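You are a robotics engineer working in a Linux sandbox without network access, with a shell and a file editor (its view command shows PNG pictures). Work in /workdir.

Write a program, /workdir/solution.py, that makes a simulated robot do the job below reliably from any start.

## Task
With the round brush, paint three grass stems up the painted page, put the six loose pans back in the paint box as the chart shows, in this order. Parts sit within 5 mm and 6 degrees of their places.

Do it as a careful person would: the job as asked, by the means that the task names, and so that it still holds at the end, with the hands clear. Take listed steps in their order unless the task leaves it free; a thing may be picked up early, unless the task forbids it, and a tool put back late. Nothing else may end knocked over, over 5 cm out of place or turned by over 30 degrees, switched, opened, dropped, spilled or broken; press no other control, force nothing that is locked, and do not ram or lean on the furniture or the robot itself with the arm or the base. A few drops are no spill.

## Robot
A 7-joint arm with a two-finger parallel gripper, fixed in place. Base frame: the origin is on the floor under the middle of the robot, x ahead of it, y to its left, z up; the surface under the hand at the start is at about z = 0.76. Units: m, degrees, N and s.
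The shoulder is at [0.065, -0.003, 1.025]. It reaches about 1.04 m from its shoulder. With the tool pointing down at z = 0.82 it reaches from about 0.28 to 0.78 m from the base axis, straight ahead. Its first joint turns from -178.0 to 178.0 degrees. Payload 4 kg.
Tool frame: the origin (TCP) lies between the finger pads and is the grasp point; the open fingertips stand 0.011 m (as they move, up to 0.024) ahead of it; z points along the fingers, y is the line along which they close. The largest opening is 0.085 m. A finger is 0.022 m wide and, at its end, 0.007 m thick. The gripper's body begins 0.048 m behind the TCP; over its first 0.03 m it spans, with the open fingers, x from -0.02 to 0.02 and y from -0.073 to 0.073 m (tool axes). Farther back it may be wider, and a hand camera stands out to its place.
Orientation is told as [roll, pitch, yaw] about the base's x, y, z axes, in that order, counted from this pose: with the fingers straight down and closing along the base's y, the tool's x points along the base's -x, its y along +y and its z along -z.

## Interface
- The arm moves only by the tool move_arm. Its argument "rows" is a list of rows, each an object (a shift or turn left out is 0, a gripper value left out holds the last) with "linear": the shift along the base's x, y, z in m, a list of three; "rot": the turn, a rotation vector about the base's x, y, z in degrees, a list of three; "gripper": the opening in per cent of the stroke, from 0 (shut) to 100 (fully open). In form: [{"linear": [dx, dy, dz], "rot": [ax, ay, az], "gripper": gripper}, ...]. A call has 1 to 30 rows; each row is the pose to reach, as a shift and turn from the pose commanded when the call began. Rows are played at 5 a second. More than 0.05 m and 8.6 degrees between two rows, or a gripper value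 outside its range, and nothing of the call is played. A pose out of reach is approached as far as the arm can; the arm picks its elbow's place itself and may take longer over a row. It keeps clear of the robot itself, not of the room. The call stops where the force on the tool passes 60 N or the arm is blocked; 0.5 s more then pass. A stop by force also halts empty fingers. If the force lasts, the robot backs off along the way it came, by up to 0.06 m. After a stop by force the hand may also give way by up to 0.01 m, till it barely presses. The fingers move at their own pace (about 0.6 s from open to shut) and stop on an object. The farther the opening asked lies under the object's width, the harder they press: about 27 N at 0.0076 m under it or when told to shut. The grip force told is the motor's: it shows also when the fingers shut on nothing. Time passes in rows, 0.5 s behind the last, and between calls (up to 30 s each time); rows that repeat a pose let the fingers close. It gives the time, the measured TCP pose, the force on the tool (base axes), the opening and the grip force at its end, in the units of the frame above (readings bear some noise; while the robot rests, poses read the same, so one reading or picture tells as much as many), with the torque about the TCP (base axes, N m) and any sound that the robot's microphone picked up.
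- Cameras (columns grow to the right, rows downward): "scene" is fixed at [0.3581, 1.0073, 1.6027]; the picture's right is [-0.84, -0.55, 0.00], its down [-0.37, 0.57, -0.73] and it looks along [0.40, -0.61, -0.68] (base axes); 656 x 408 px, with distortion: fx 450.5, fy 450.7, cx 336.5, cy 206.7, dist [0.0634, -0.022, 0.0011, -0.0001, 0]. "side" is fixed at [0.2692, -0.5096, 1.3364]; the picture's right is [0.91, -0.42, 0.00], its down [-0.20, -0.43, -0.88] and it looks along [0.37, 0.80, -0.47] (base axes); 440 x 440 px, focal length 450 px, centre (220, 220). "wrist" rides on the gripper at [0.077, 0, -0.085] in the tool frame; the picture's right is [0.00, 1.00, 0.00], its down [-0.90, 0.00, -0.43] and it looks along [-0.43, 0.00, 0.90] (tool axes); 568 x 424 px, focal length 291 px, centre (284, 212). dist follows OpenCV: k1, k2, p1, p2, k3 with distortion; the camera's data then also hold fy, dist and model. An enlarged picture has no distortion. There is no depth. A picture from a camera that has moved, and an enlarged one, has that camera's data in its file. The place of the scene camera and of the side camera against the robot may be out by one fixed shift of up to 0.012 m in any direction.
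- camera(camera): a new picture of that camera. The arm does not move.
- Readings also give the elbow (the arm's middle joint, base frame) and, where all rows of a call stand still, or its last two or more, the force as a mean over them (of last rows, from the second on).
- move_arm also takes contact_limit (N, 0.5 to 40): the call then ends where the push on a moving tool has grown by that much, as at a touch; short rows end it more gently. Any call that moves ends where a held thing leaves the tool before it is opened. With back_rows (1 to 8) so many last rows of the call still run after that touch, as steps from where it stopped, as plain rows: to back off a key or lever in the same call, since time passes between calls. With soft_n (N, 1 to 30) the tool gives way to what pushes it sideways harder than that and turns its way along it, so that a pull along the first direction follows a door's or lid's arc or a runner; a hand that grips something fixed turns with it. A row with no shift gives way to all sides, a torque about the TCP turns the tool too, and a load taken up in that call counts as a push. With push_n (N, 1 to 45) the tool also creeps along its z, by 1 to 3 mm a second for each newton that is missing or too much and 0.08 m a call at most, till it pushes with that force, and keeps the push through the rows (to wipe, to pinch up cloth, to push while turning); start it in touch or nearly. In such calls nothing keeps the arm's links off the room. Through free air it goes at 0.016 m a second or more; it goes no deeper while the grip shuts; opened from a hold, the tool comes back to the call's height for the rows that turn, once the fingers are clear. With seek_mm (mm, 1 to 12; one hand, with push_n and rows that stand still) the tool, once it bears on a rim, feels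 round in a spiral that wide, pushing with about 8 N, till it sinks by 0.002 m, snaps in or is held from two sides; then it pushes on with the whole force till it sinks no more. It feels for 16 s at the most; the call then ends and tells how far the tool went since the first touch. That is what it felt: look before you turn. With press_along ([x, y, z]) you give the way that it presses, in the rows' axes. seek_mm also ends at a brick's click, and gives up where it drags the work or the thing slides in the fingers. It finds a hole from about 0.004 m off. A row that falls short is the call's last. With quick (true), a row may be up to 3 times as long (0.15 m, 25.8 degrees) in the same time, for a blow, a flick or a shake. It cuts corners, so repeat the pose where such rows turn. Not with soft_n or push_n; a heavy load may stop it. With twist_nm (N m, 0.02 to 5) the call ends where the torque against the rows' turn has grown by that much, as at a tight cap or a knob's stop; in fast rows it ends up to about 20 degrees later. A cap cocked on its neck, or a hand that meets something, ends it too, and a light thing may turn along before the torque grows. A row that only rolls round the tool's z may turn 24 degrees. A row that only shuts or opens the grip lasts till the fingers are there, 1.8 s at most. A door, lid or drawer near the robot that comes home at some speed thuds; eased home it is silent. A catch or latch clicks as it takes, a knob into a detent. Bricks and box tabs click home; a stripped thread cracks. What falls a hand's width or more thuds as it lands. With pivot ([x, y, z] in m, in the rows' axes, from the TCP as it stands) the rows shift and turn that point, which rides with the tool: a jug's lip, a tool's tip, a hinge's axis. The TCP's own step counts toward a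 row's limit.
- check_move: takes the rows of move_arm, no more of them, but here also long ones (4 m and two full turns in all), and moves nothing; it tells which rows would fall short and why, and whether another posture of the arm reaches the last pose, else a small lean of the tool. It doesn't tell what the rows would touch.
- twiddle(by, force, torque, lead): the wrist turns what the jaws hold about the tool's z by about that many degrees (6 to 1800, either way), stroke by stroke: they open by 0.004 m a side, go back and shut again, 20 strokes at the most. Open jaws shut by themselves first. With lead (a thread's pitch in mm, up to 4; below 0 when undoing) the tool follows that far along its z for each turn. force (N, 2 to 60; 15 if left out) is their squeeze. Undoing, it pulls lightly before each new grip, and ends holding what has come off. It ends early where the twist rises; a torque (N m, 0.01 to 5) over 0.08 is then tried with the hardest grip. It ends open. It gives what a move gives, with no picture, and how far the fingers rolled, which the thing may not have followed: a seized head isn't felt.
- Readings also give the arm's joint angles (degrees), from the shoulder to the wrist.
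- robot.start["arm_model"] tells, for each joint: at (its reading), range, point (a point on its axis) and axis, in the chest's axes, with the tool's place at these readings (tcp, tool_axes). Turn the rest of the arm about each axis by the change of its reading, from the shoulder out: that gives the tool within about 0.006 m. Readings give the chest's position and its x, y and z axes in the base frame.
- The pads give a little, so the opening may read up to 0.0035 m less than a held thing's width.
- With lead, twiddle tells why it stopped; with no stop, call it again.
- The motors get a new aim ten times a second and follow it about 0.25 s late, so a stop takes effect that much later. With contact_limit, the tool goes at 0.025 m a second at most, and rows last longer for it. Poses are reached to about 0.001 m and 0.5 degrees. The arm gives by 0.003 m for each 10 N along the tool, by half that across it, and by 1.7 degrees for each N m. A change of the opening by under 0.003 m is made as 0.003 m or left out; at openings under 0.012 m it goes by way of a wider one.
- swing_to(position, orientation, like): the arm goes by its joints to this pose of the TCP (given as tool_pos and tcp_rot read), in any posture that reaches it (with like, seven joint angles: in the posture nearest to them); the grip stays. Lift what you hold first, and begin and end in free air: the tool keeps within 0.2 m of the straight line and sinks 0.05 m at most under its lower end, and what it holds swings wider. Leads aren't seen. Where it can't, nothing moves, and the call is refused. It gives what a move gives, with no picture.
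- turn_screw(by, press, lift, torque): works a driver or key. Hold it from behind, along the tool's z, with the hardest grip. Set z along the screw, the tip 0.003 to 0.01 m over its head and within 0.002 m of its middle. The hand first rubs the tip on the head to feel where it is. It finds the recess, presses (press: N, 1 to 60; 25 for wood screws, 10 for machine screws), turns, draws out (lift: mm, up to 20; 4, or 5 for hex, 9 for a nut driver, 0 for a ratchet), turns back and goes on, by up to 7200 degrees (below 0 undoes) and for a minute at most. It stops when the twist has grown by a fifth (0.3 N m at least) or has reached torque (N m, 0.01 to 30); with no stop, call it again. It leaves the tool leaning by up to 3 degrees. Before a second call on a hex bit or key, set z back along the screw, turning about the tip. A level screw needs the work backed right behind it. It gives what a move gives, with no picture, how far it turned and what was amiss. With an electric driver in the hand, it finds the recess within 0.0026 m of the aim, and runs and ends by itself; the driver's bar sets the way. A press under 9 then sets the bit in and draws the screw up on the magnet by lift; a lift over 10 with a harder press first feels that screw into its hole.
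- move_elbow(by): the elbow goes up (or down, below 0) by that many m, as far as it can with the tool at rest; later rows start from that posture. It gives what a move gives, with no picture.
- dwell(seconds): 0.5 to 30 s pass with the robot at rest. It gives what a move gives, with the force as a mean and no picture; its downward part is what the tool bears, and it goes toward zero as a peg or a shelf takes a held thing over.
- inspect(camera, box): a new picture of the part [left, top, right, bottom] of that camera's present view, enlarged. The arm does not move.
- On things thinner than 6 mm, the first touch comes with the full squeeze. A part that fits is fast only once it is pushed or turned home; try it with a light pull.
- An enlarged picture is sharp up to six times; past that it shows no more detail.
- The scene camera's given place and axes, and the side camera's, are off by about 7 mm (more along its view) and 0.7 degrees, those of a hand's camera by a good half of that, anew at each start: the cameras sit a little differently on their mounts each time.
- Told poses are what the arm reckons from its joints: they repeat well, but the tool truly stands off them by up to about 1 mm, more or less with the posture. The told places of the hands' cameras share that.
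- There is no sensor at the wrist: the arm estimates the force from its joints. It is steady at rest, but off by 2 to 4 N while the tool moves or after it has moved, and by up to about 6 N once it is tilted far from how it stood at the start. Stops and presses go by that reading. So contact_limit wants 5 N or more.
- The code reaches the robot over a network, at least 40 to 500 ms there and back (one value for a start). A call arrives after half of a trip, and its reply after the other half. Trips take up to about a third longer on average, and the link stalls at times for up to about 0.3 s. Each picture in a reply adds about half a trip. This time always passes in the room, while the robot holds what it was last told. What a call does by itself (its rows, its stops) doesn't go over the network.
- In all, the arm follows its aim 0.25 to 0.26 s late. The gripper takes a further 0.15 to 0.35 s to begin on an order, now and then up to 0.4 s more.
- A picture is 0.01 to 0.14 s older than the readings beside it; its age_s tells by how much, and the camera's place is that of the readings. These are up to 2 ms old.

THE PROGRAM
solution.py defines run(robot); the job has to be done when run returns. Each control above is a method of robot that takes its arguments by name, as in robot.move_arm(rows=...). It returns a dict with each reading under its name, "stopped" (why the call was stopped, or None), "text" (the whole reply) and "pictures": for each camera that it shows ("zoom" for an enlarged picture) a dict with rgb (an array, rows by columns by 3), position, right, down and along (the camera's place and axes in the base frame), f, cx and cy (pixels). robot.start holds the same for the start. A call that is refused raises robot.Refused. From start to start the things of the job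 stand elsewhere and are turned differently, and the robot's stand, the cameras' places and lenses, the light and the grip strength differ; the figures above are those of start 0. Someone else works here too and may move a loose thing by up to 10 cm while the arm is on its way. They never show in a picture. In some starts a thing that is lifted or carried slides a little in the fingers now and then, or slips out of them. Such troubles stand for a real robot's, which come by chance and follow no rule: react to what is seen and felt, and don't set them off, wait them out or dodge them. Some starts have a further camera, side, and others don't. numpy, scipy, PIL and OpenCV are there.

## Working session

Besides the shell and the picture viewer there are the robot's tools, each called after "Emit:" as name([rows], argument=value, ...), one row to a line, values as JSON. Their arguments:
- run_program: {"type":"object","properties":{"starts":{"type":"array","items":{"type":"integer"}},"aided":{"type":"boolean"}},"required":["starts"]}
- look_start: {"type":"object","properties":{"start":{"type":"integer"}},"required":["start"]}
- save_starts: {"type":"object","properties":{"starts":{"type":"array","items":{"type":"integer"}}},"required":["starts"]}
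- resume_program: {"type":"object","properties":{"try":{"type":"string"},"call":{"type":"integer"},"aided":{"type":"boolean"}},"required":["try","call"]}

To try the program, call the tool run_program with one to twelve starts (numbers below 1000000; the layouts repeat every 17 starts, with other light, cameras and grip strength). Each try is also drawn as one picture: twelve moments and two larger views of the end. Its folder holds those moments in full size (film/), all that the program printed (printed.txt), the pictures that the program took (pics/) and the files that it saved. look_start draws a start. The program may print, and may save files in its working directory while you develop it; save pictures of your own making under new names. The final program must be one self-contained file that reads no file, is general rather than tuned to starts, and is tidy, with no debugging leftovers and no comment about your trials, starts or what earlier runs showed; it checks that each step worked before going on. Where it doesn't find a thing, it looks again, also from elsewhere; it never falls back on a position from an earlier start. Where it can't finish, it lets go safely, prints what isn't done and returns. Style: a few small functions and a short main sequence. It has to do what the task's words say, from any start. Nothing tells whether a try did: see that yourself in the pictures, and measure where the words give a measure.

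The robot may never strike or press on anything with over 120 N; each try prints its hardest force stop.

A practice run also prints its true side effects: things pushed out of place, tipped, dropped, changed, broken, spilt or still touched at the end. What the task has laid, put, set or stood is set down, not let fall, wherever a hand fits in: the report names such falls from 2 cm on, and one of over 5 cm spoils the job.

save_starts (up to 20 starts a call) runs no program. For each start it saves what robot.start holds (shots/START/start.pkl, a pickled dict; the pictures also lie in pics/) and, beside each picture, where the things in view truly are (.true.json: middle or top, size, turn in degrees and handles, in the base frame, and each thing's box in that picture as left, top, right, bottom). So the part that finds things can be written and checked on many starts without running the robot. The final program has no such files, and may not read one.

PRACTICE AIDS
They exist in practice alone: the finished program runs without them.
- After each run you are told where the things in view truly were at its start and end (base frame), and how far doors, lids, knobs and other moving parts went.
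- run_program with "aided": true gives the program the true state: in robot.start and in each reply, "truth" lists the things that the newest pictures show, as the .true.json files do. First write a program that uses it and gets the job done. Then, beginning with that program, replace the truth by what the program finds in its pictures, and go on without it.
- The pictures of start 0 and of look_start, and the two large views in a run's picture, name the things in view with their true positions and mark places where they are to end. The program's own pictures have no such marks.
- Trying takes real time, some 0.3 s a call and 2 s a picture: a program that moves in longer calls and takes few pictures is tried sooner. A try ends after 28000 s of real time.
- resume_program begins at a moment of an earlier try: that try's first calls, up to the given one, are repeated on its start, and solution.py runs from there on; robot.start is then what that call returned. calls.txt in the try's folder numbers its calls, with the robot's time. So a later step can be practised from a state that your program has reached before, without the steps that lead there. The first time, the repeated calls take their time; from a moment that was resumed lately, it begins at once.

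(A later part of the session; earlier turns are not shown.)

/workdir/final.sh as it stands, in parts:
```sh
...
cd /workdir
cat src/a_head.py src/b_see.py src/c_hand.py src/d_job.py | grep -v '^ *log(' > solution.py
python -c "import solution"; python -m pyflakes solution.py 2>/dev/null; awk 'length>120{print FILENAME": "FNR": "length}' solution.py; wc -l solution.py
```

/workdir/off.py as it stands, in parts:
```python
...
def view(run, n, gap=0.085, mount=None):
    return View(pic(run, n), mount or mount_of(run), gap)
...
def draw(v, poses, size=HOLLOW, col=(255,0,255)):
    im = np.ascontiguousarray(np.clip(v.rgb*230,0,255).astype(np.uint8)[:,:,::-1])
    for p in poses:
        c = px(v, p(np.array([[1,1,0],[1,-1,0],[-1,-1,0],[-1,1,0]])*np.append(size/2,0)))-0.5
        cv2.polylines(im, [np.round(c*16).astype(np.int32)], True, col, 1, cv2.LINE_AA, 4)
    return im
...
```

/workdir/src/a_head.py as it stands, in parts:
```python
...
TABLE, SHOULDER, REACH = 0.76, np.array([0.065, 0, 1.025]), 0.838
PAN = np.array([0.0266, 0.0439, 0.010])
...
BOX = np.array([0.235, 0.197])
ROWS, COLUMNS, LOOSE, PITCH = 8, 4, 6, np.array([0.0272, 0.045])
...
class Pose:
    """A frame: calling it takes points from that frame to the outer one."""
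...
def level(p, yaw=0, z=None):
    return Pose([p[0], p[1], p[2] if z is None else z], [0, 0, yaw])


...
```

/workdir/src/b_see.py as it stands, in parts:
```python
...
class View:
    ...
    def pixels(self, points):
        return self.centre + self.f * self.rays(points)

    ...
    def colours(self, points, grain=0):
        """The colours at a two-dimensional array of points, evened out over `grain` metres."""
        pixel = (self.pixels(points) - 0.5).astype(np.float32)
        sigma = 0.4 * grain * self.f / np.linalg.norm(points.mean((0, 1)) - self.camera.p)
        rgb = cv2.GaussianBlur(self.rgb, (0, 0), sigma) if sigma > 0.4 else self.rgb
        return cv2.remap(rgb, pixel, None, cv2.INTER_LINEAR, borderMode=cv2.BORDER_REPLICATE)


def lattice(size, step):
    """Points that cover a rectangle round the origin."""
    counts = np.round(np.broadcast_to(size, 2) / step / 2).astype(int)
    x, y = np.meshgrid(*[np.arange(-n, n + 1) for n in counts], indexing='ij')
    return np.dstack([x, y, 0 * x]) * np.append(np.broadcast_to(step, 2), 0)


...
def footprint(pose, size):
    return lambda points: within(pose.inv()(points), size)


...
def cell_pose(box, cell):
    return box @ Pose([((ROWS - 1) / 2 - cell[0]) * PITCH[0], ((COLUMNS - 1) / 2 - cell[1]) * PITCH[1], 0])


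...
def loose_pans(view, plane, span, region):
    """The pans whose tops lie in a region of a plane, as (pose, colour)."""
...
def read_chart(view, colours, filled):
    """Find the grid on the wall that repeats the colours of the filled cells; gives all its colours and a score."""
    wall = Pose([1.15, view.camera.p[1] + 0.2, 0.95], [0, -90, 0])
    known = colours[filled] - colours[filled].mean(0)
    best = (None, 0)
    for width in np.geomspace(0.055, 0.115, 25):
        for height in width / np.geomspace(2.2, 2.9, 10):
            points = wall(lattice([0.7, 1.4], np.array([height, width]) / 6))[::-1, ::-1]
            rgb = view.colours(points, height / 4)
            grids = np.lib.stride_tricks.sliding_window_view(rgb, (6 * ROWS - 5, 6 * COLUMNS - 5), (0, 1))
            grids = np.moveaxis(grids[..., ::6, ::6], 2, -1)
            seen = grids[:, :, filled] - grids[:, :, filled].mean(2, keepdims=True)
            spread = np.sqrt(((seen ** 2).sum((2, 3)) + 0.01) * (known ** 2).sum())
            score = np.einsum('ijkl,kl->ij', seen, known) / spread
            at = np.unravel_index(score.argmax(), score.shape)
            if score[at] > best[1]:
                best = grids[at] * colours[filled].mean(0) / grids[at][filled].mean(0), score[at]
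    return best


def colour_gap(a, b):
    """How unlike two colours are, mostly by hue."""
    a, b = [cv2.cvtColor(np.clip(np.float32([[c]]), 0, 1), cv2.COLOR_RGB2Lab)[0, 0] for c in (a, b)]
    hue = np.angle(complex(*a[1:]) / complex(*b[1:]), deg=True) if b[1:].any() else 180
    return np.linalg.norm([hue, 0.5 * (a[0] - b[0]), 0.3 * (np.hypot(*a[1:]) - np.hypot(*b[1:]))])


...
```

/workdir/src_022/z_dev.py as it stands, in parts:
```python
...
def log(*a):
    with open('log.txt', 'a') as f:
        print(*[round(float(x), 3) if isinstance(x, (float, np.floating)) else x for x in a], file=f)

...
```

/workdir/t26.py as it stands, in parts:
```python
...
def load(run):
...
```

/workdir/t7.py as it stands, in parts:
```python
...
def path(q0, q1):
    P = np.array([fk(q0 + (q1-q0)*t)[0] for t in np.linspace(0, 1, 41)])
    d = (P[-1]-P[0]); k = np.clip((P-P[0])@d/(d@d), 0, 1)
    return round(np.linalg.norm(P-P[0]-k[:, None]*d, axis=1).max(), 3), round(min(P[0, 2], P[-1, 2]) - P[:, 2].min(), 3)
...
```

```bash
cd /workdir && cat > t27.py <<'E'
from t26 import *
D=pickle.load(open('v/charts.pkl','rb'))
def read_chart2(view, colours, filled):
    wall = Pose([1.15, view.camera.p[1] + 0.2, 0.95], [0, -90, 0])
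    known = colours[filled] - colours[filled].mean(0)
    best = (None, 0)
    for width in np.geomspace(0.055, 0.115, 25):
        for height in width / np.geomspace(2.2, 2.9, 10):
            points = wall(lattice([0.7, 1.4], np.array([height, width]) / 6))[::-1, ::-1]
            rgb = view.colours(points, height / 4)
            grids = np.lib.stride_tricks.sliding_window_view(rgb, (6 * ROWS - 5, 6 * COLUMNS - 5), (0, 1))
            grids = np.moveaxis(grids[..., ::6, ::6], 2, -1)
            seen = grids[:, :, filled] - grids[:, :, filled].mean(2, keepdims=True)
            spread = np.sqrt(((seen ** 2).sum((2, 3)) + 0.01) * (known ** 2).sum())
            score = np.einsum('ijkl,kl->ij', seen, known) / spread
            at = np.unravel_index(score.argmax(), score.shape)
            if score[at] > best[1]:
                best = grids[at], score[at], points[at[0]:at[0]+6*ROWS-5:6, at[1]:at[1]+6*COLUMNS-5:6], width, height
    return best
if __name__=='__main__':
  ims=[]
  for d in D[-4:]:
    g,s,P,w,h=read_chart2(d['chart'],d['colours'],d['filled'])
    print(d['run'],s,w,h,P.mean((0,1)), d['colours'][d['filled']].mean(0)/g[d['filled']].mean(0))
    print(g[~d['filled']].round(2))
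    v=d['chart']; im=draw(v,[]); q=v.pixels(P).reshape(-1,2); c=q.mean(0).astype(int)
    x0,y0=max(0,c[0]-130),max(0,c[1]-90)
    im=cv2.resize(im[y0:y0+180,x0:x0+260],None,fx=3,fy=3,interpolation=cv2.INTER_CUBIC)
    for p in q: cv2.circle(im,tuple(int(t) for t in (p-[x0,y0])*3),2,(255,0,255),-1)
    ims.append(im)
  cv2.imwrite('m.png',np.vstack([np.hstack(ims[:2]),np.hstack(ims[2:4])]))
E
python t27.py
```

```text
028_start34 0.9832463734982694 0.08457166110625293 0.02916264176077687 [1.15   0.4703 0.9937] [0.8185 0.7393 0.7165]
[[0.73 0.35 0.12]
 [0.7  0.13 0.13]
 [0.44 0.64 0.68]
 [0.25 0.67 0.57]
 [0.43 0.49 0.15]
 [0.77 0.72 0.08]]
028_start53 0.9781538911669837 0.09273992806347627 0.038446100909827204 [1.15   0.6269 0.8987] [0.6496 0.5578 0.4822]
[[0.77 0.49 0.33]
 [0.77 0.34 0.36]
 [0.55 0.68 0.72]
 [0.38 0.69 0.6 ]
 [0.49 0.53 0.32]
 [0.78 0.76 0.31]]
028_start72 0.9778983335122148 0.09563438131413537 0.03400530273378026 [1.15   0.5491 0.9557] [0.8198 0.7276 0.6562]
[[0.7  0.41 0.19]
 [0.68 0.2  0.21]
 [0.43 0.6  0.64]
 [0.25 0.6  0.5 ]
 [0.33 0.39 0.2 ]
 [0.73 0.7  0.21]]
028_start91 0.9770600428036759 0.0820120301865049 0.033998762498630014 [1.15   0.4297 0.95  ] [0.7802 0.7145 0.6806]
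[[0.74 0.38 0.14]
 [0.73 0.15 0.16]
 [0.45 0.63 0.68]
 [0.22 0.64 0.53]
 [0.42 0.47 0.17]
 [0.77 0.74 0.17]]
```

View /workdir/m.png

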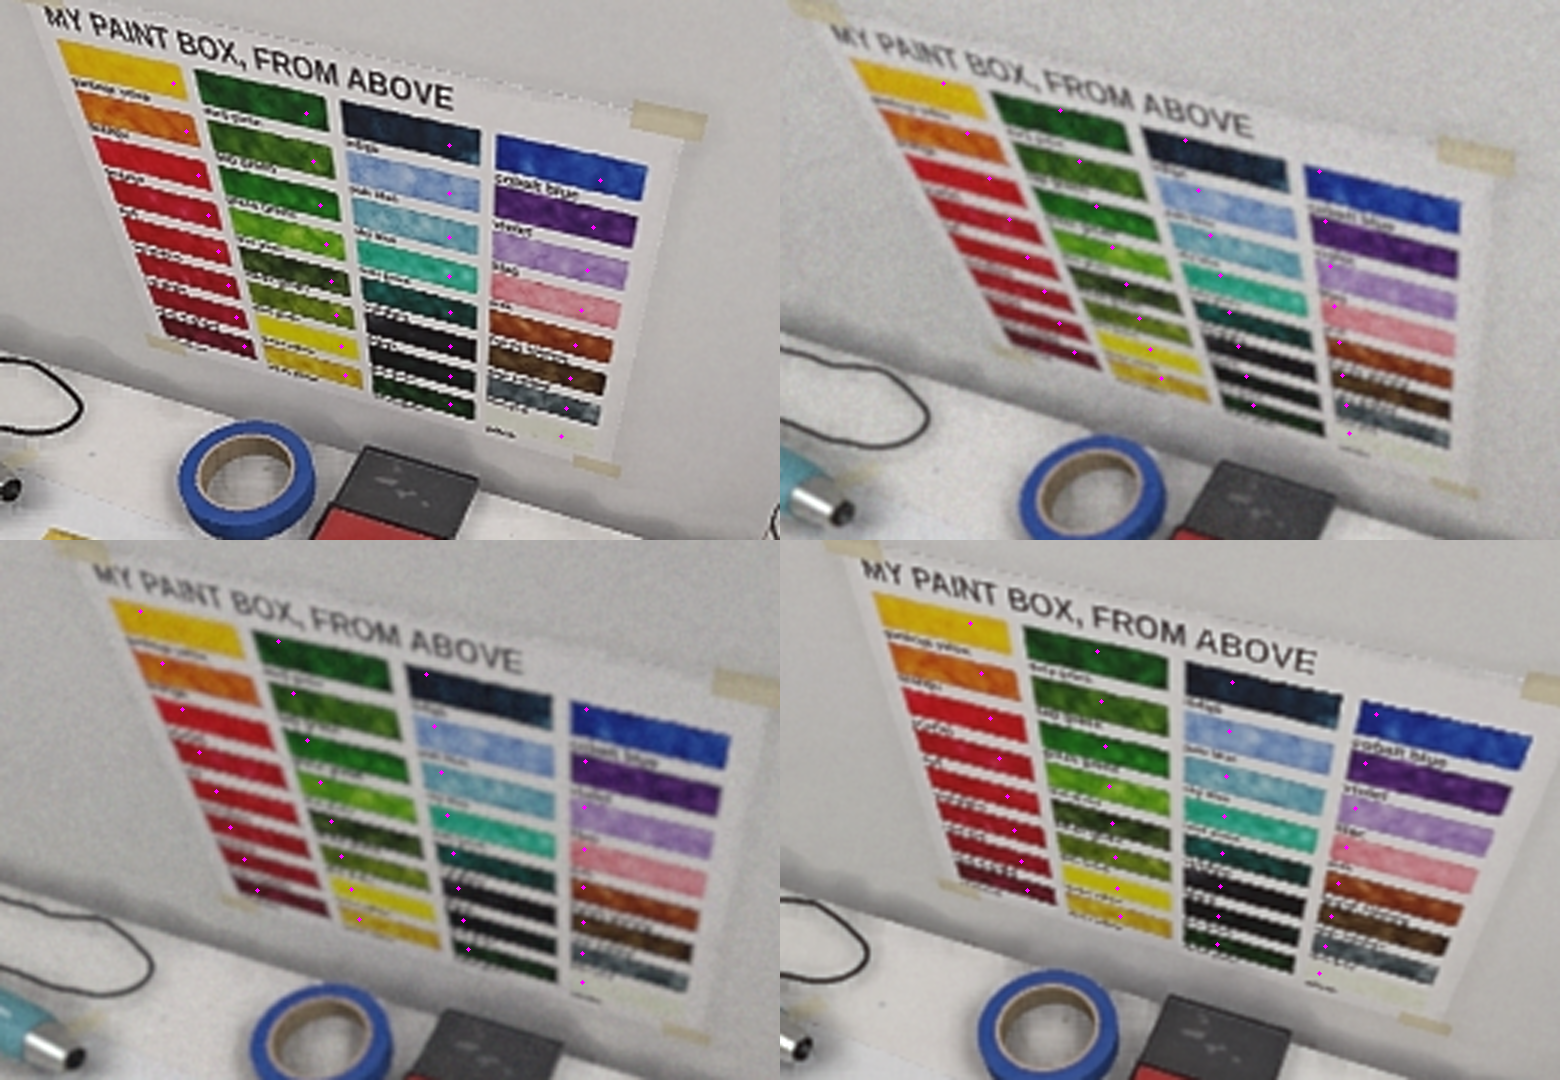

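```bash
cd /workdir && cat > t28.py <<'E'
from t26 import *
from itertools import permutations
D=pickle.load(open('v/charts.pkl','rb'))
def rc(view, colours, filled, power, mode, grain=4):
    wall = Pose([1.15, view.camera.p[1] + 0.2, 0.95], [0, -90, 0])
    known = colours[filled] - colours[filled].mean(0)
    best = (None, 0, 0)
    for width in np.geomspace(0.055, 0.115, 25):
        for height in width / np.geomspace(2.2, 2.9, 10):
            points = wall(lattice([0.7, 1.4], np.array([height, width]) / 6))[::-1, ::-1]
            rgb = view.colours(points, height / grain)
            grids = np.lib.stride_tricks.sliding_window_view(rgb, (6 * ROWS - 5, 6 * COLUMNS - 5), (0, 1))
            grids = np.moveaxis(grids[..., ::6, ::6], 2, -1)
            seen = grids[:, :, filled] - grids[:, :, filled].mean(2, keepdims=True)
            contrast = np.sqrt(((seen ** 2).sum((2, 3)) + 0.01) / (known ** 2).sum())
            score = np.einsum('ijkl,kl->ij', seen, known) / (known ** 2).sum() / contrast
            s2 = score*contrast**power
            at = np.unravel_index(s2.argmax(), score.shape)
            if s2[at] > best[2]:
                best = grids[at], score[at], s2[at]
    return best
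def maps(g,colours,filled):
    out={'gain':g*colours[filled].mean(0)/g[filled].mean(0),'raw':g}
    out['aff']=np.dstack([np.polyval(np.polyfit(g[filled][:,k],colours[filled][:,k],1),g[...,k]) for k in range(3)])
    out['std']=(g-g[filled].mean(0))/g[filled].std(0)*colours[filled].std(0)+colours[filled].mean(0)
    out['std1']=(g-g[filled].mean(0))/(g[filled]-g[filled].mean(0)).std()*(colours[filled]-colours[filled].mean(0)).std()+colours[filled].mean(0)
    return out
REF=np.array([[0.73,0.35,0.12],[0.7,0.13,0.13],[0.44,0.64,0.68],[0.25,0.67,0.57],[0.43,0.49,0.15],[0.77,0.72,0.08]])
def job(d):
    c=[n for n,iz,p in d['ns'] if not iz and p['along'][0]<-0.35 and p['position'][2]>1.05]
    if not c: return None
    v=view(d['run'],c[0]); box=d['box']; inb=footprint(box,BOX+0.01)
    pans=loose_pans(v,level(box([-0.21,0,0]),z=TABLE+PAN[2]),[0.2,0.4],lambda p:~inb(p))
    if len(pans)!=6: return None
    G=np.array([[colour_gap(a,c) for _,c in pans] for a in REF]); j=linear_sum_assignment(G)[1]; cols=[pans[k][1] for k in j]
    res={}
    for power in 0,0.15,0.3:
        g,s,_=rc(d['chart'],d['colours'],d['filled'],power,0)
        for k,m in maps(g,d['colours'],d['filled']).items():
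            G=np.array([[colour_gap(a,c) for c in cols] for a in m[~d['filled']]])
            tot=sorted(G[range(6),p].sum() for p in list(permutations(range(6)))[1:])
            res[power,k]=(np.trace(G)/6,tot[0]-np.trace(G),s)
    return d['run'],res
from multiprocessing import Pool
with Pool(8) as p: R=[r for r in p.map(job,D) if r]
print(len(R))
for k in R[0][1]:
    a=np.array([r[1][k] for r in R]); print(k,'gap mean/max',a[:,0].mean().round(1),a[:,0].max().round(1),'margin min/mean',a[:,1].min().round(1),a[:,1].mean().round(1),'score min',a[:,2].min().round(3))
E
nproc; time python t28.py
```

```text
2
16
(0, 'gain') gap mean/max 23.9 36.3 margin min/mean -0.6 16.4 score min 0.972
(0, 'raw') gap mean/max 12.4 14.0 margin min/mean 26.0 30.8 score min 0.972
(0, 'aff') gap mean/max 11.0 13.1 margin min/mean 21.3 25.9 score min 0.972
(0, 'std') gap mean/max 11.2 13.5 margin min/mean 21.1 25.8 score min 0.972
(0, 'std1') gap mean/max 11.3 12.5 margin min/mean 21.7 26.4 score min 0.972
(0.15, 'gain') gap mean/max 20.3 24.9 margin min/mean 5.1 22.9 score min 0.962
(0.15, 'raw') gap mean/max 12.0 13.4 margin min/mean 26.1 30.8 score min 0.962
(0.15, 'aff') gap mean/max 12.1 14.2 margin min/mean 20.1 24.2 score min 0.962
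(0.15, 'std') gap mean/max 12.2 14.2 margin min/mean 19.8 24.0 score min 0.962
(0.15, 'std1') gap mean/max 11.5 12.7 margin min/mean 19.6 24.3 score min 0.962
(0.3, 'gain') gap mean/max 20.1 25.0 margin min/mean 8.1 22.8 score min 0.955
(0.3, 'raw') gap mean/max 12.1 13.4 margin min/mean 26.1 30.8 score min 0.955
(0.3, 'aff') gap mean/max 12.4 15.0 margin min/mean 20.4 24.3 score min 0.955
(0.3, 'std') gap mean/max 12.4 15.3 margin min/mean 19.9 24.0 score min 0.955
(0.3, 'std1') gap mean/max 11.6 12.7 margin min/mean 20.1 24.2 score min 0.955
real	1m32.348s
user	2m58.952s
sys	0m2.963s
```

```bash
cd /workdir && python - <<'E'
import re
s=open('src/b_see.py').read()
s=s.replace("best = grids[at] * colours[filled].mean(0) / grids[at][filled].mean(0), score[at]","best = grids[at], score[at]")
open('src/b_see.py','w').write(s)
E
awk '/^cell/{c=1} c' runs/028_start53/log.txt | grep -v 'look' | sed -E 's/F \[[^]]*\] //' | awk '/^cell|TROUBLE|^pan |^take|^in /{print substr($0,1,70); n=0; next} /~/{n++; if(n==1) print substr($0,1,140)}' | head -120
```

```text
cell 5 1
  ~ 300.7 [0.4591, 0.2573, 0.8297] [0.2, 21.8, -74.3] gap 0.085 q [-9, 46, -44, 102, 13, 38, 72]   
pan [0.4579 0.2597 0.77  ] 105.076 0.0 0.893 5.339
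  ~ 303.4 [0.4583, 0.2596, 0.7986] [-0.2, 22.2, -75.0] gap 0.056 q [-7, 49, -41, 103, 14, 34, 71]   
take [-0.1335  0.1908 -0.1259]
  ~ 307.3 [0.4584, 0.2586, 0.7905] [-0.2, 22.2, -75.0] gap 0.043 q [-7, 50, -41, 104, 15, 33, 71]   
in [ 0.6259 -0.1566  0.5859] [ 0.6964 -0.1231  0.5271] 0.12
  ~ 323.7 [0.6102, 0.2544, 0.7979] [-0.3, 11.3, 174.4] gap 0.049 q [39, 49, 20, 83, -15, 41, -22]   
pan [0.6043 0.2548 0.7731] -5.641 2.677 0.929 5.764
cell 6 1
  ~ 330.6 [0.4737, 0.052, 0.8301] [-0.1, 21.8, -91.2] gap 0.057 q [-40, 45, -48, 110, 16, 38, 78]   
pan [0.4731 0.0544 0.77  ] 88.486 0.0 0.929 2.025
  ~ 332.9 [0.4729, 0.0543, 0.7978] [0.0, 22.3, -91.8] gap 0.057 q [-38, 48, -45, 111, 17, 33, 78]   
take [ 0.5051 -0.6582  0.1321]
  ~ 336.4 [0.4724, 0.054, 0.7906] [0.0, 22.2, -91.8] gap 0.043 q [-38, 48, -44, 112, 18, 32, 78]   
in [0.2522 1.1303 0.3846] [-0.3413  1.8711  1.1389] 13.003
  ~ 352.4 [0.5827, 0.2599, 0.8075] [-0.2, 13.8, 174.6] gap 0.043 q [48, 47, 29, 90, -22, 37, -18]   
in [-0.323   0.5094  1.3113] [0.2791 0.6266 1.1717] 5.269
  ~ 367.0 [0.5879, 0.2582, 0.8046] [0.2, 0.6, 175.1] gap 0.043 q [39, 52, 25, 74, -22, 58, -16]   
in [0.0199 0.5202 1.317 ] [-5.1839  2.3676 -9.0733] 13.284
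  ~ 383.6 [0.5887, 0.2565, 0.8057] [-0.4, -0.6, 175.1] gap 0.043 q [38, 52, 24, 73, -23, 60, -15]   
TROUBLE a pan slipped in the fingers
  ~ 401.0 [0.5887, 0.2557, 0.8246] [-0.3, 12.1, 174.2] gap 0.036 q [46, 46, 28, 87, -21, 42, -18]   
pan [0.5822 0.2587 0.7779] -5.247 28.246 0.893 2.695
  ~ 410.8 [0.5813, 0.2565, 0.839] [0.1, 21.9, 174.3] gap 0.018 q [54, 42, 32, 97, -16, 28, -24]   
pan [0.4712 0.057  0.77  ] 87.867 0.0 0.964 9.61
  ~ 431.4 [0.4709, 0.0564, 0.7978] [-0.2, 22.0, -92.3] gap 0.056 q [7, 39, 22, 113, 128, -48, -39]   
take [-0.0359 -0.2562 -0.41  ]
  ~ 434.9 [0.4707, 0.0558, 0.7908] [0.1, 21.8, -92.2] gap 0.043 q [7, 40, 22, 114, 127, -46, -38]   
in [-0.1751  0.3282  0.5363] [-0.1429  0.7967  0.6319] 0.342
  ~ 450.8 [0.5831, 0.2595, 0.7978] [-0.2, 11.2, 174.7] gap 0.049 q [62, 61, 64, 88, 120, -57, -172]   
pan [0.5782 0.2604 0.773 ] -5.031 1.527 0.929 2.976
cell 2 2
  ~ 457.2 [0.4504, 0.1929, 0.8303] [0.1, 22.2, -108.2] gap 0.057 q [19, 30, 8, 121, 126, -28, -73]   
pan [0.452  0.1946 0.77  ] 71.889 0.0 1.0 5.954
  ~ 459.5 [0.4521, 0.1927, 0.7979] [0.4, 21.8, -108.1] gap 0.057 q [16, 34, 3, 122, 119, -23, -65]   
take [ 0.2367  0.4197 -0.7313]
  ~ 463.0 [0.4521, 0.1936, 0.7912] [0.4, 21.9, -108.1] gap 0.043 q [15, 35, 2, 122, 118, -22, -63]   
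in [ 0.0662 -0.3178  0.6453] [-0.2179 -0.5694  0.2541] 0.46
  ~ 478.8 [0.6878, 0.2012, 0.7971] [0.4, 10.8, 174.9] gap 0.049 q [45, 65, 59, 70, 125, -62, -173]   
pan [0.6822 0.2022 0.7727] -5.124 1.313 0.964 8.833
cell 3 2
  ~ 485.1 [0.4552, 0.4137, 0.8303] [0.5, 22.0, -112.8] gap 0.057 q [63, 42, 34, 102, 119, -36, -104]   
pan [0.4563 0.4166 0.77  ] 66.573 0.0 1.0 2.39
  ~ 487.4 [0.4559, 0.4156, 0.7983] [-0.2, 22.0, -113.6] gap 0.057 q [61, 45, 30, 103, 114, -33, -99]   
take [ 0.0938  0.0241 -0.1419]
  ~ 491.1 [0.456, 0.4157, 0.7906] [-0.2, 22.1, -113.6] gap 0.043 q [60, 45, 30, 103, 113, -32, -98]   
in [ 0.8623 -0.1355  0.302 ] [ 1.0844 -0.3452  0.1271] 0.935
  ~ 507.1 [0.6607, 0.2059, 0.7969] [0.1, 12.6, 174.3] gap 0.049 q [49, 62, 57, 78, 126, -56, -172]   
pan [0.656  0.2068 0.7735] -5.686 0.909 1.0 5.95
cell 1 0
  ~ 514.7 [0.4797, 0.1321, 0.8304] [0.2, 21.9, -86.2] gap 0.057 q [12, 35, 15, 109, 136, -47, -53]   
pan [0.48   0.1345 0.7704] 93.611 1.6 0.893 8.107
  ~ 517.7 [0.4798, 0.1321, 0.8301] [0.1, 21.9, -86.3] gap 0.018 q [12, 35, 15, 109, 136, -47, -53]   
pan [0.4593 0.1329 0.77  ] 93.284 0.0 0.857 8.015
  ~ 534.5 [0.459, 0.1318, 0.7972] [0.2, 21.7, -86.7] gap 0.056 q [12, 37, 13, 114, 131, -41, -46]   
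take [-0.2284  0.5087 -1.027 ]
  ~ 538.0 [0.4598, 0.1314, 0.7911] [0.2, 21.7, -86.7] gap 0.043 q [11, 38, 13, 114, 130, -40, -46]   
TROUBLE a place is out of reach
  ~ 545.1 [0.6936, 0.289, 0.8255] [-4.7, 13.9, 173.2] gap 0.043 q [55, 79, 91, 65, 94, -82, -175]  SHORT 
pan [0.4578 0.1343 0.77  ] 93.176 0.0 0.893 8.166
  ~ 569.0 [0.4579, 0.134, 0.7984] [-0.1, 22.0, -86.7] gap 0.057 q [47, 62, 75, 116, 102, -86, -24]   
take [-0.0601 -0.0266  0.2273]
  ~ 572.9 [0.4578, 0.1334, 0.7901] [-0.1, 22.0, -86.7] gap 0.043 q [46, 63, 74, 116, 101, -86, -23]   
TROUBLE a place is out of reach
  ~ 579.6 [0.6934, 0.2916, 0.8258] [-4.8, 14.2, 173.1] gap 0.043 q [55, 78, 90, 65, 95, -81, -176]  SHORT 
pan [0.4568 0.1348 0.77  ] 93.467 0.0 0.893 8.089
  ~ 603.5 [0.4572, 0.1336, 0.7975] [-0.6, 21.7, -86.5] gap 0.057 q [46, 61, 74, 115, 103, -85, -24]   
take [ 0.0349  0.4585 -0.8129]
  ~ 607.0 [0.4572, 0.1336, 0.7911] [-0.2, 22.1, -86.3] gap 0.043 q [46, 62, 73, 116, 102, -84, -23]   
TROUBLE a place is out of reach
  ~ 613.5 [0.6954, 0.2893, 0.8256] [-5.1, 13.6, 172.8] gap 0.043 q [54, 80, 94, 64, 91, -85, -176]  SHORT 
pan [0.4553 0.1365 0.77  ] 93.526 0.0 0.893 8.167
  ~ 637.4 [0.4555, 0.1356, 0.7975] [-0.3, 22.0, -86.7] gap 0.057 q [47, 61, 74, 116, 102, -84, -24]   
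take [-0.0065 -0.0322 -0.8296]
  ~ 640.9 [0.4553, 0.1351, 0.7911] [-0.2, 21.9, -86.2] gap 0.043 q [46, 61, 73, 116, 102, -84, -23]   
TROUBLE a place is out of reach
  ~ 647.5 [0.6938, 0.2908, 0.8258] [-5.0, 13.7, 173.0] gap 0.043 q [55, 79, 92, 65, 93, -83, -176]  SHORT 
pan [0.4522 0.14   0.77  ] 101.381 0.0 0.102 7.889
  ~ 665.3 [0.4004, 0.142, 0.9057] [-0.3, 9.8, 174.6] gap 0.056 q [81, 65, 112, 123, 116, -87, -137]   
pan [0.4456 0.1381 0.7682] 101.252 6.68 0.607 7.561
  ~ 671.8 [0.4461, 0.1369, 0.7985] [0.2, 22.0, -78.6] gap 0.056 q [46, 59, 71, 115, 106, -83, -18]   
take [-0.2476  0.2416  0.1516]
  ~ 675.5 [0.4461, 0.137, 0.7902] [0.2, 22.0, -78.5] gap 0.043 q [46, 60, 71, 115, 104, -83, -18]   
TROUBLE a place is out of reach
  ~ 683.8 [0.6927, 0.2911, 0.8249] [-4.8, 13.8, 173.6] gap 0.043 q [55, 78, 90, 65, 95, -82, -175]  SHORT 
pan [0.4452 0.1389 0.77  ] 101.432 0.0 0.857 8.264
  ~ 708.6 [0.4455, 0.1377, 0.7982] [-0.3, 22.0, -78.5] gap 0.057 q [48, 64, 77, 115, 104, -89, -17]   
take [-0.2811 -0.1301 -0.2934]
  ~ 712.1 [0.4458, 0.138, 0.7905] [0.2, 21.7, -78.4] gap 0.043 q [48, 64, 76, 115, 102, -88, -17]   
TROUBLE a place is out of reach
  ~ 719.1 [0.6896, 0.2913, 0.8264] [-4.0, 14.7, 173.0] gap 0.043 q [56, 79, 92, 66, 94, -82, -176]  SHORT 
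pan [0.4704 0.1512 0.7789] 86.502 47.754 0.073 26.378
  ~ 737.5 [0.4103, 0.1539, 0.9055] [-0.1, 10.2, 174.3] gap 0.056 q [85, 49, 97, 121, 124, -66, -151]   
pan [0.4909 0.1677 0.77  ] 69.794 1.679 0.893 8.447
  ~ 744.1 [0.491, 0.1647, 0.8299] [0.2, 21.8, -110.1] gap 0.018 q [48, 45, 61, 116, 105, -62, -55]   
pan [0.4444 0.1391 0.77  ] 100.872 0.0 0.821 8.313
  ~ 761.6 [0.4445, 0.1379, 0.7982] [-0.1, 22.2, -78.8] gap 0.056 q [38, 48, 54, 115, 113, -67, -24]   
take [-0.1619  0.2033 -0.2452]
  ~ 765.1 [0.4448, 0.138, 0.7905] [0.0, 22.2, -78.8] gap 0.043 q [38, 49, 54, 115, 112, -67, -23]   
TROUBLE a place is out of reach
  ~ 773.4 [0.694, 0.2907, 0.8259] [-4.9, 14.0, 173.0] gap 0.043 q [55, 79, 91, 65, 94, -82, -176]  SHORT 
cell 2 0
  ~ 787.1 [0.4589, 0.3274, 0.8302] [-0.4, 22.1, -68.4] gap 0.018 q [57, 51, 53, 96, 114, -72, -48]   
pan [0.4586 0.3288 0.77  ] 111.585 0.0 1.0 4.658
  ~ 790.2 [0.4593, 0.3277, 0.7983] [0.2, 21.9, -68.5] gap 0.056 q [56, 53, 51, 98, 111, -69, -45]   
take [ 0.1424  0.1227 -0.1223]
  ~ 793.6 [0.4589, 0.328, 0.7907] [0.2, 21.9, -68.3] gap 0.043 q [56, 54, 50, 98, 110, -68, -44]   
in [-0.5467 -0.0689  3.1293] [-0.9268  0.3102  2.4353] 8.689
  ~ 813.7 [0.6971, 0.2887, 0.8069] [-7.0, 11.6, 172.1] gap 0.043 q [52, 80, 90, 63, 91, -83, -176]  SHORT 
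in [ 0.0074 -0.1669  0.5033] [-0.0583 -0.3972  0.8254] 0.156
  ~ 825.4 [0.695, 0.2884, 0.8012] [-7.1, 21.5, 170.7] gap 0.049 q [60, 82, 92, 77, 87, -73, -170]   
pan [0.6933 0.2929 0.7725] -5.603 0.318 1.0 1.44
  ~ 830.7 [0.6889, 0.2937, 0.8328] [-0.1, 21.9, 174.9] gap 0.018 q [62, 81, 95, 72, 95, -76, -174]   
pan [0.4575 0.329  0.77  ] 111.792 0.0 1.0 4.802
  ~ 851.1 [0.4584, 0.3279, 0.7977] [-0.1, 22.1, -68.2] gap 0.056 q [66, 72, 81, 98, 93, -96, -39]   
take [-0.1583  0.3427 -0.2438]
  ~ 854.6 [0.4582, 0.3279, 0.7906] [-0.1, 22.1, -68.2] gap 0.043 q [66, 72, 80, 98, 93, -96, -39]   
in [ 0.3651 -0.7936  3.2668] [-0.9799  0.3187  2.895 ] 12.39
  ~ 871.9 [0.6951, 0.2906, 0.8134] [-7.3, 12.7, 171.5] gap 0.043 q [54, 80, 90, 65, 91, -82, -175]   
```

```bash
cd /workdir && grep -v '~' runs/028_start72/log.txt | awk '/^cell/{c=1} c' | head -120 | cut -c1-140; cat kin.py | head -60
```

```text
cell 5 1
pan [0.5001 0.2095 0.77  ] 124.091 0.0 0.821 5.956
take [ 0.0183 -0.1923 -0.0646]
     0 1 [27.5  1.2] -5.5 0.96
     1 1 [ 0.3 44.3] -5.5 0.96
     1 -1 [  0.5 -44.9] -5.5 0.96
held [ 1.59 -0.32 -0.88] [0.1 1.  0.1] 0.821
dip False [-0.6928 -0.3142  0.4773]
held [ 1.58 -0.43 -1.1 ] [0.1 1.3 0.2] 0.857
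in [ 0.3261 -0.521   0.5617] [ 0.1708 -0.6377  0.3953] 0.52
pan [0.6555 0.2026 0.7728] -5.592 2.044 0.964 5.465
cell 6 1
pan [0.5222 0.0059 0.77  ] 114.218 0.0 0.964 4.468
take [ 0.1441 -0.3014  0.4177]
     0 1 [29.2 -1.7] -5.3 0.96
     0 -1 [-26.7   0.8] -5.3 1.0
     1 1 [ 0.2 46. ] -5.5 0.96
     1 -1 [  0.4 -44.9] -5.3 1.0
held [ 1.08 -0.41 -0.65] [-0.4  1.8 -0.1] 0.964
dip False [-0.1233  0.2998  0.0623]
held [ 1.31 -0.91 -1.04] [-0.4  1.8 -0.1] 0.964
in [0.8956 0.193  3.0586] [ 0.5561 -0.1719  2.8005] 0.286
held [ 1.1  -0.38 -0.79] [-0.4  1.3  0. ] 0.964
dip False [-0.2063 -0.5533 -0.7596]
held [ 1.23 -0.52 -0.87] [-0.4  2.  -0. ] 0.964
in [-0.5847  0.2974  0.627 ] [-0.6526  0.0782  0.4009] 0.759
pan [0.6293 0.2074 0.7731] -5.982 1.437 0.929 3.443
cell 2 2
pan [0.5106 0.3817 0.77  ] 77.646 0.0 1.0 6.35
take [-0.1456  0.2593 -0.5622]
     0 1 [28.1 -0.3] -5.4 1.0
     1 1 [ 3.3 44.2] -5.8 1.0
     1 -1 [  1.  -45.5] -5.6 1.0
held [ 1.9  -0.95 -0.6 ] [-0.2  1.3 -0.1] 1.0
dip False [ 0.4771 -0.1389  0.1775]
held [ 2.05 -0.67 -0.11] [-0.2  1.3 -0.1] 0.964
in [-0.104  -0.2458  0.5881] [-0.0457  0.0255  1.0533] 0.117
pan [0.7324 0.1506 0.7734] -5.918 0.621 1.0 8.823
cell 3 2
pan [0.5017 0.1294 0.77  ] 95.707 0.0 0.929 9.081
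take [0.213  0.0325 0.5534]
     0 1 [28.7 -1. ] -5.8 1.0
     0 -1 [-26.3  -0.3] -5.3 1.0
     1 1 [ 3.  47.9] -5.6 0.96
     1 -1 [  0.8 -44.9] -5.7 1.0
held [ 1.25 -0.62 -0.5 ] [ 0.2  0.7 -0.1] 0.929
dip False [-0.4871  0.5655  0.9174]
held [ 1.23 -0.68 -0.53] [ 0.2  0.8 -0.1] 0.964
in [0.5318 0.3587 0.7749] [0.3021 0.4395 0.8274] 0.285
pan [0.706  0.1558 0.7731] -5.448 0.331 0.964 11.836
cell 1 0
pan [0.5252 0.0759 0.77  ] 96.291 0.0 0.857 8.676
take [0.4402 0.0921 0.1059]
     0 1 [28.1  0.1] -5.6 1.0
     1 -1 [  2.8 -43.6] -6.4 0.96
held [ 0.83 -1.18 -1.62] [ 0.4  1.1 -0.2] 0.821
dip False [0.1425 0.8745 0.2499]
held [ 1.07 -0.81 -0.73] [ 0.4  1.2 -0.1] 0.786
in [0.4614 0.2676 2.7436] [0.2249 0.9974 3.6322] 0.308
held [ 1.03 -0.96 -0.78] [ 0.4  1.4 -0.1] 0.786
dip False [-0.1679  0.2489  0.6484]
held [ 0.79 -0.56 -0.96] [ 0.4  1.2 -0.2] 0.821
in [ 0.3538 -0.1004  0.3995] [-0.1017  0.4263  0.2701] 0.18
pan [0.7687 0.2398 0.7733] -5.876 0.587 0.893 7.972
cell 2 0
pan [0.5069 0.3143 0.77  ] 70.332 0.0 1.0 5.15
take [ 0.0676 -0.5243  0.1711]
     0 1 [29.4  1.4] -6.1 1.0
     0 -1 [-24.8   3.4] -3.3 1.0
     1 -1 [  2.4 -46.1] -5.0 0.29
held [ 1.26 -0.37 -0.64] [0.2 1.  0.1] 1.0
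dip False [0.917  0.4975 3.6251]
held [ 1.07 -0.71 -0.68] [0.2 0.8 0. ] 1.0
dip False [0.8116 0.0986 3.3924]
held [ 1.18 -0.55 -0.64] [0.2 1.1 0.1] 0.964
dip True [ 0.6076 -0.1794  3.6254]
held [ 1.14 -0.75 -0.42] [0.2 1.2 0. ] 1.0
dip True [-0.142  -0.393   4.0211]
held [ 1.17 -0.42 -0.98] [0.2 1.  0.1] 0.964
dip True [0.3022 0.2003 3.2044]
held [ 1.33 -0.65 -1.  ] [0.2 1.  0.1] 0.964
dip False [0.7108 0.5748 3.6344]
TROUBLE a pan does not go into its cell
check box [2.0173 1.9826 0.    ] -0.497 0.789
pan [0.5079 0.3132 0.77  ] 70.519 0.0 1.0 5.729
take [ 0.0312  0.6172 -0.5986]
     0 1 [30.   1.5] -5.3 0.93
     0 -1 [-24.6   3.5] -3.4 1.0
     1 -1 [  3.3 -42.4] -5.5 0.39
held [ 1.5  -1.   -1.19] [ 0.1  0.7 -0. ] 0.929
dip False [0.4773 0.3026 3.6832]
held [ 2.13 -0.84 -1.21] [0.1 0.3 0. ] 0.964
dip False [0.5528 0.1161 3.4727]
held [ 1.9  -0.89 -1.33] [0.1 0.3 0.1] 0.964
dip True [ 0.9813 -0.3079  3.5916]
held [ 1.98 -0.92 -0.97] [0.1 0.7 0.1] 0.964
dip True [0.4856 0.1986 4.2155]
held [ 1.75 -0.63 -1.31] [0.1 0.5 0.1] 1.0
dip True [0.3354 0.0445 3.462 ]
held [ 2.02 -0.12 -0.8 ] [0.1 0.3 0.1] 0.929
dip True [0.0764 0.178  4.2789]
TROUBLE a pan does not go into its cell
check box [2.0086 0.9826 0.    ] -0.497 0.787
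pan [0.5077 0.314  0.77  ] 70.549 0.0 1.0 5.545
take [-0.3631 -0.236  -0.2186]
     0 1 [30.2  1.3] -5.1 1.0
     0 -1 [-24.5   3.3] -3.4 1.0
     1 -1 [  0.8 -44.6] -2.7 0.02
held [ 1.97 -0.97 -0.68] [-0.3  0.8  0.2] 1.0
dip True [ 0.6352 -0.0621  3.4007]
held [ 1.79 -0.48 -0.54] [-0.3  0.6  0.2] 1.0
dip False [0.7737 0.3247 3.3407]
held [ 1.58 -0.73 -0.77] [-0.3  0.9  0.3] 0.964
dip True [0.3905 0.2125 3.4162]
held [ 1.75 -0.76 -0.86] [-0.3  0.9  0.2] 0.964
dip True [ 0.178  -0.1077  3.4913]
held [ 2.21 -0.98 -0.75] [-0.3  0.7  0.2] 1.0
dip True [0.3563 0.2086 3.2867]
held [ 1.68 -0.74 -0.54] [-0.3  0.6  0.2] 0.964
dip False [0.4756 0.3881 3.6239]
import numpy as np, pickle
from scipy.spatial.transform import Rotation as Rot
from scipy.optimize import least_squares
from lib import *
S = pickle.load(open('/workdir/shots/0/start.pkl','rb')); M = S['arm_model']; CH = np.array(S['chest position'])
AT = np.array(M['at']); PT = np.array(M['point']); AX = np.array(M['axis']); RG = np.array(M['range'])
def fk(q):
    R = np.eye(3); t = np.zeros(3)
    for i in range(7):
        Ri = Rot.from_rotvec(AX[i]/np.linalg.norm(AX[i])*(q[i]-AT[i]), degrees=True).as_matrix()
        t = R @ (PT[i]-Ri@PT[i]) + t; R = R @ Ri
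    return R @ np.array(M['tcp']) + t + CH, R @ np.array(M['tool_axes']).T
def ik(p, R, q0=None):
    if q0 is None: q0 = np.array([np.degrees(np.arctan2(p[1], p[0]-.06)), 50, 0, 55, 0, 60, 30.])
    def res(q):
        a, b = fk(q)
        return np.r_[(a-p)*1000, Rot.from_matrix(b@R.T).as_rotvec(degrees=True)*5, 0.002*q[2]]
    r = least_squares(res, np.clip(q0, RG[:,0]+.1, RG[:,1]-.1), bounds=(RG[:,0], RG[:,1]))
    return r.x, np.linalg.norm(r.fun[:6])
if __name__ == '__main__':
    print(fk([21.1, 43.4, 3.9, 59.6, -3.0, 77.2, 162.5]))
    for p in ([0.635,0.515,0.788],[0.566,0.57,0.788],[0.621,0.476,0.788]):
        for t in (0,10,15,20):
            for nm,R in (('pitch',rv([0,-t,0])@rot_of([0,0,-90])),('roll',rv([t,0,0])@rot_of([0,0,-90]))):
                q,e = ik(np.array(p),R); print(p,nm,t,q.round(0),round(e,1))
    for p in ([0.816,0.238,0.795],[0.816,0.288,0.795],[0.766,0.338,0.795],[0.78,0.2,0.795]):
        for t in (0,5,10,15):
            q,e = ik(np.array(p),rv([0,-t,0])@rot_of([0,0,175])); print(p,t,q.round(0),round(e,1))
```

```bash
cd /workdir && cat > t29.py <<'E'
from t26 import *
run='028_start72'
L=open(f'runs/{run}/log.txt').read().splitlines()
i=[k for k,l in enumerate(L) if l.startswith('cell 2 0')][0]
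ts=[float(l.split()[2]) for l in L[i:i+40] if '~ look' in l]; print(ts)
calls=[l.split() for l in open(f'runs/{run}/calls.txt')]
print([c for c in calls if c[3]=='inspect' and float(c[1])>=ts[0]-.2][:5])
fs=sorted(glob.glob(f'runs/{run}/pics/*_zoom.json'))
d=load(run); box=d['box']; place=cell_pose(box,(2,0))
c=[int(os.path.basename(f)[:3]) for f in fs if np.linalg.norm(np.array(json.load(open(f))['position'][:2])-place.p[:2])<0.12]
print(c)
E
python t29.py
```

```text
[487.4, 495.2, 496.6, 502.8, 508.5, 514.8]
[['273', '487.5', 's', 'inspect'], ['279', '495.2', 's', 'inspect'], ['281', '496.7', 's', 'inspect'], ['287', '502.8', 's', 'inspect'], ['292', '508.7', 's', 'inspect']]
[8, 170, 172, 182, 187, 199, 207, 210, 219, 224, 234, 236, 242, 248, 257, 259, 269, 274, 284, 286, 292, 295, 301, 307, 316, 318, 324, 330, 336, 341, 348, 369, 371, 379, 387, 396, 403, 411, 434, 436, 441, 446, 454, 464, 471, 495, 497, 506, 511, 517, 523, 531, 552, 554, 559, 568, 577, 587, 592, 614, 616, 621, 629, 636, 642, 647, 669, 671, 677, 682, 691, 697, 706, 729, 731, 741, 746, 755, 763, 772, 793, 795, 803, 810, 816, 824, 834]
```

```bash
cd /workdir && cat >> t29.py <<'E'
ims=[]
for n in [n for n in c if n>=284][:12]:
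    v=view(run,n,0.043); print(n, v.camera.p.round(3), round(v.f))
    ims.append(cv2.resize(draw(v,[cell_pose(box,q) for q in [(1,0),(2,0),(3,0),(2,1)]]),None,fx=0.9,fy=0.9))
cv2.imwrite('m.png',np.vstack([np.hstack(ims[k:k+3]) for k in (0,3,6)]))
E
python t29.py | tail -12
```

```text
284 [0.742 0.238 0.917] 546
286 [0.829 0.214 0.903] 1155
292 [0.83  0.216 0.894] 1166
295 [0.826 0.216 0.905] 1157
301 [0.83  0.215 0.891] 1166
307 [0.807 0.232 0.935] 1314
316 [0.713 0.24  0.917] 544
318 [0.804 0.215 0.904] 1149
324 [0.8   0.216 0.905] 1155
330 [0.8   0.215 0.906] 1157
336 [0.801 0.217 0.906] 1166
341 [0.799 0.215 0.907] 1157
```

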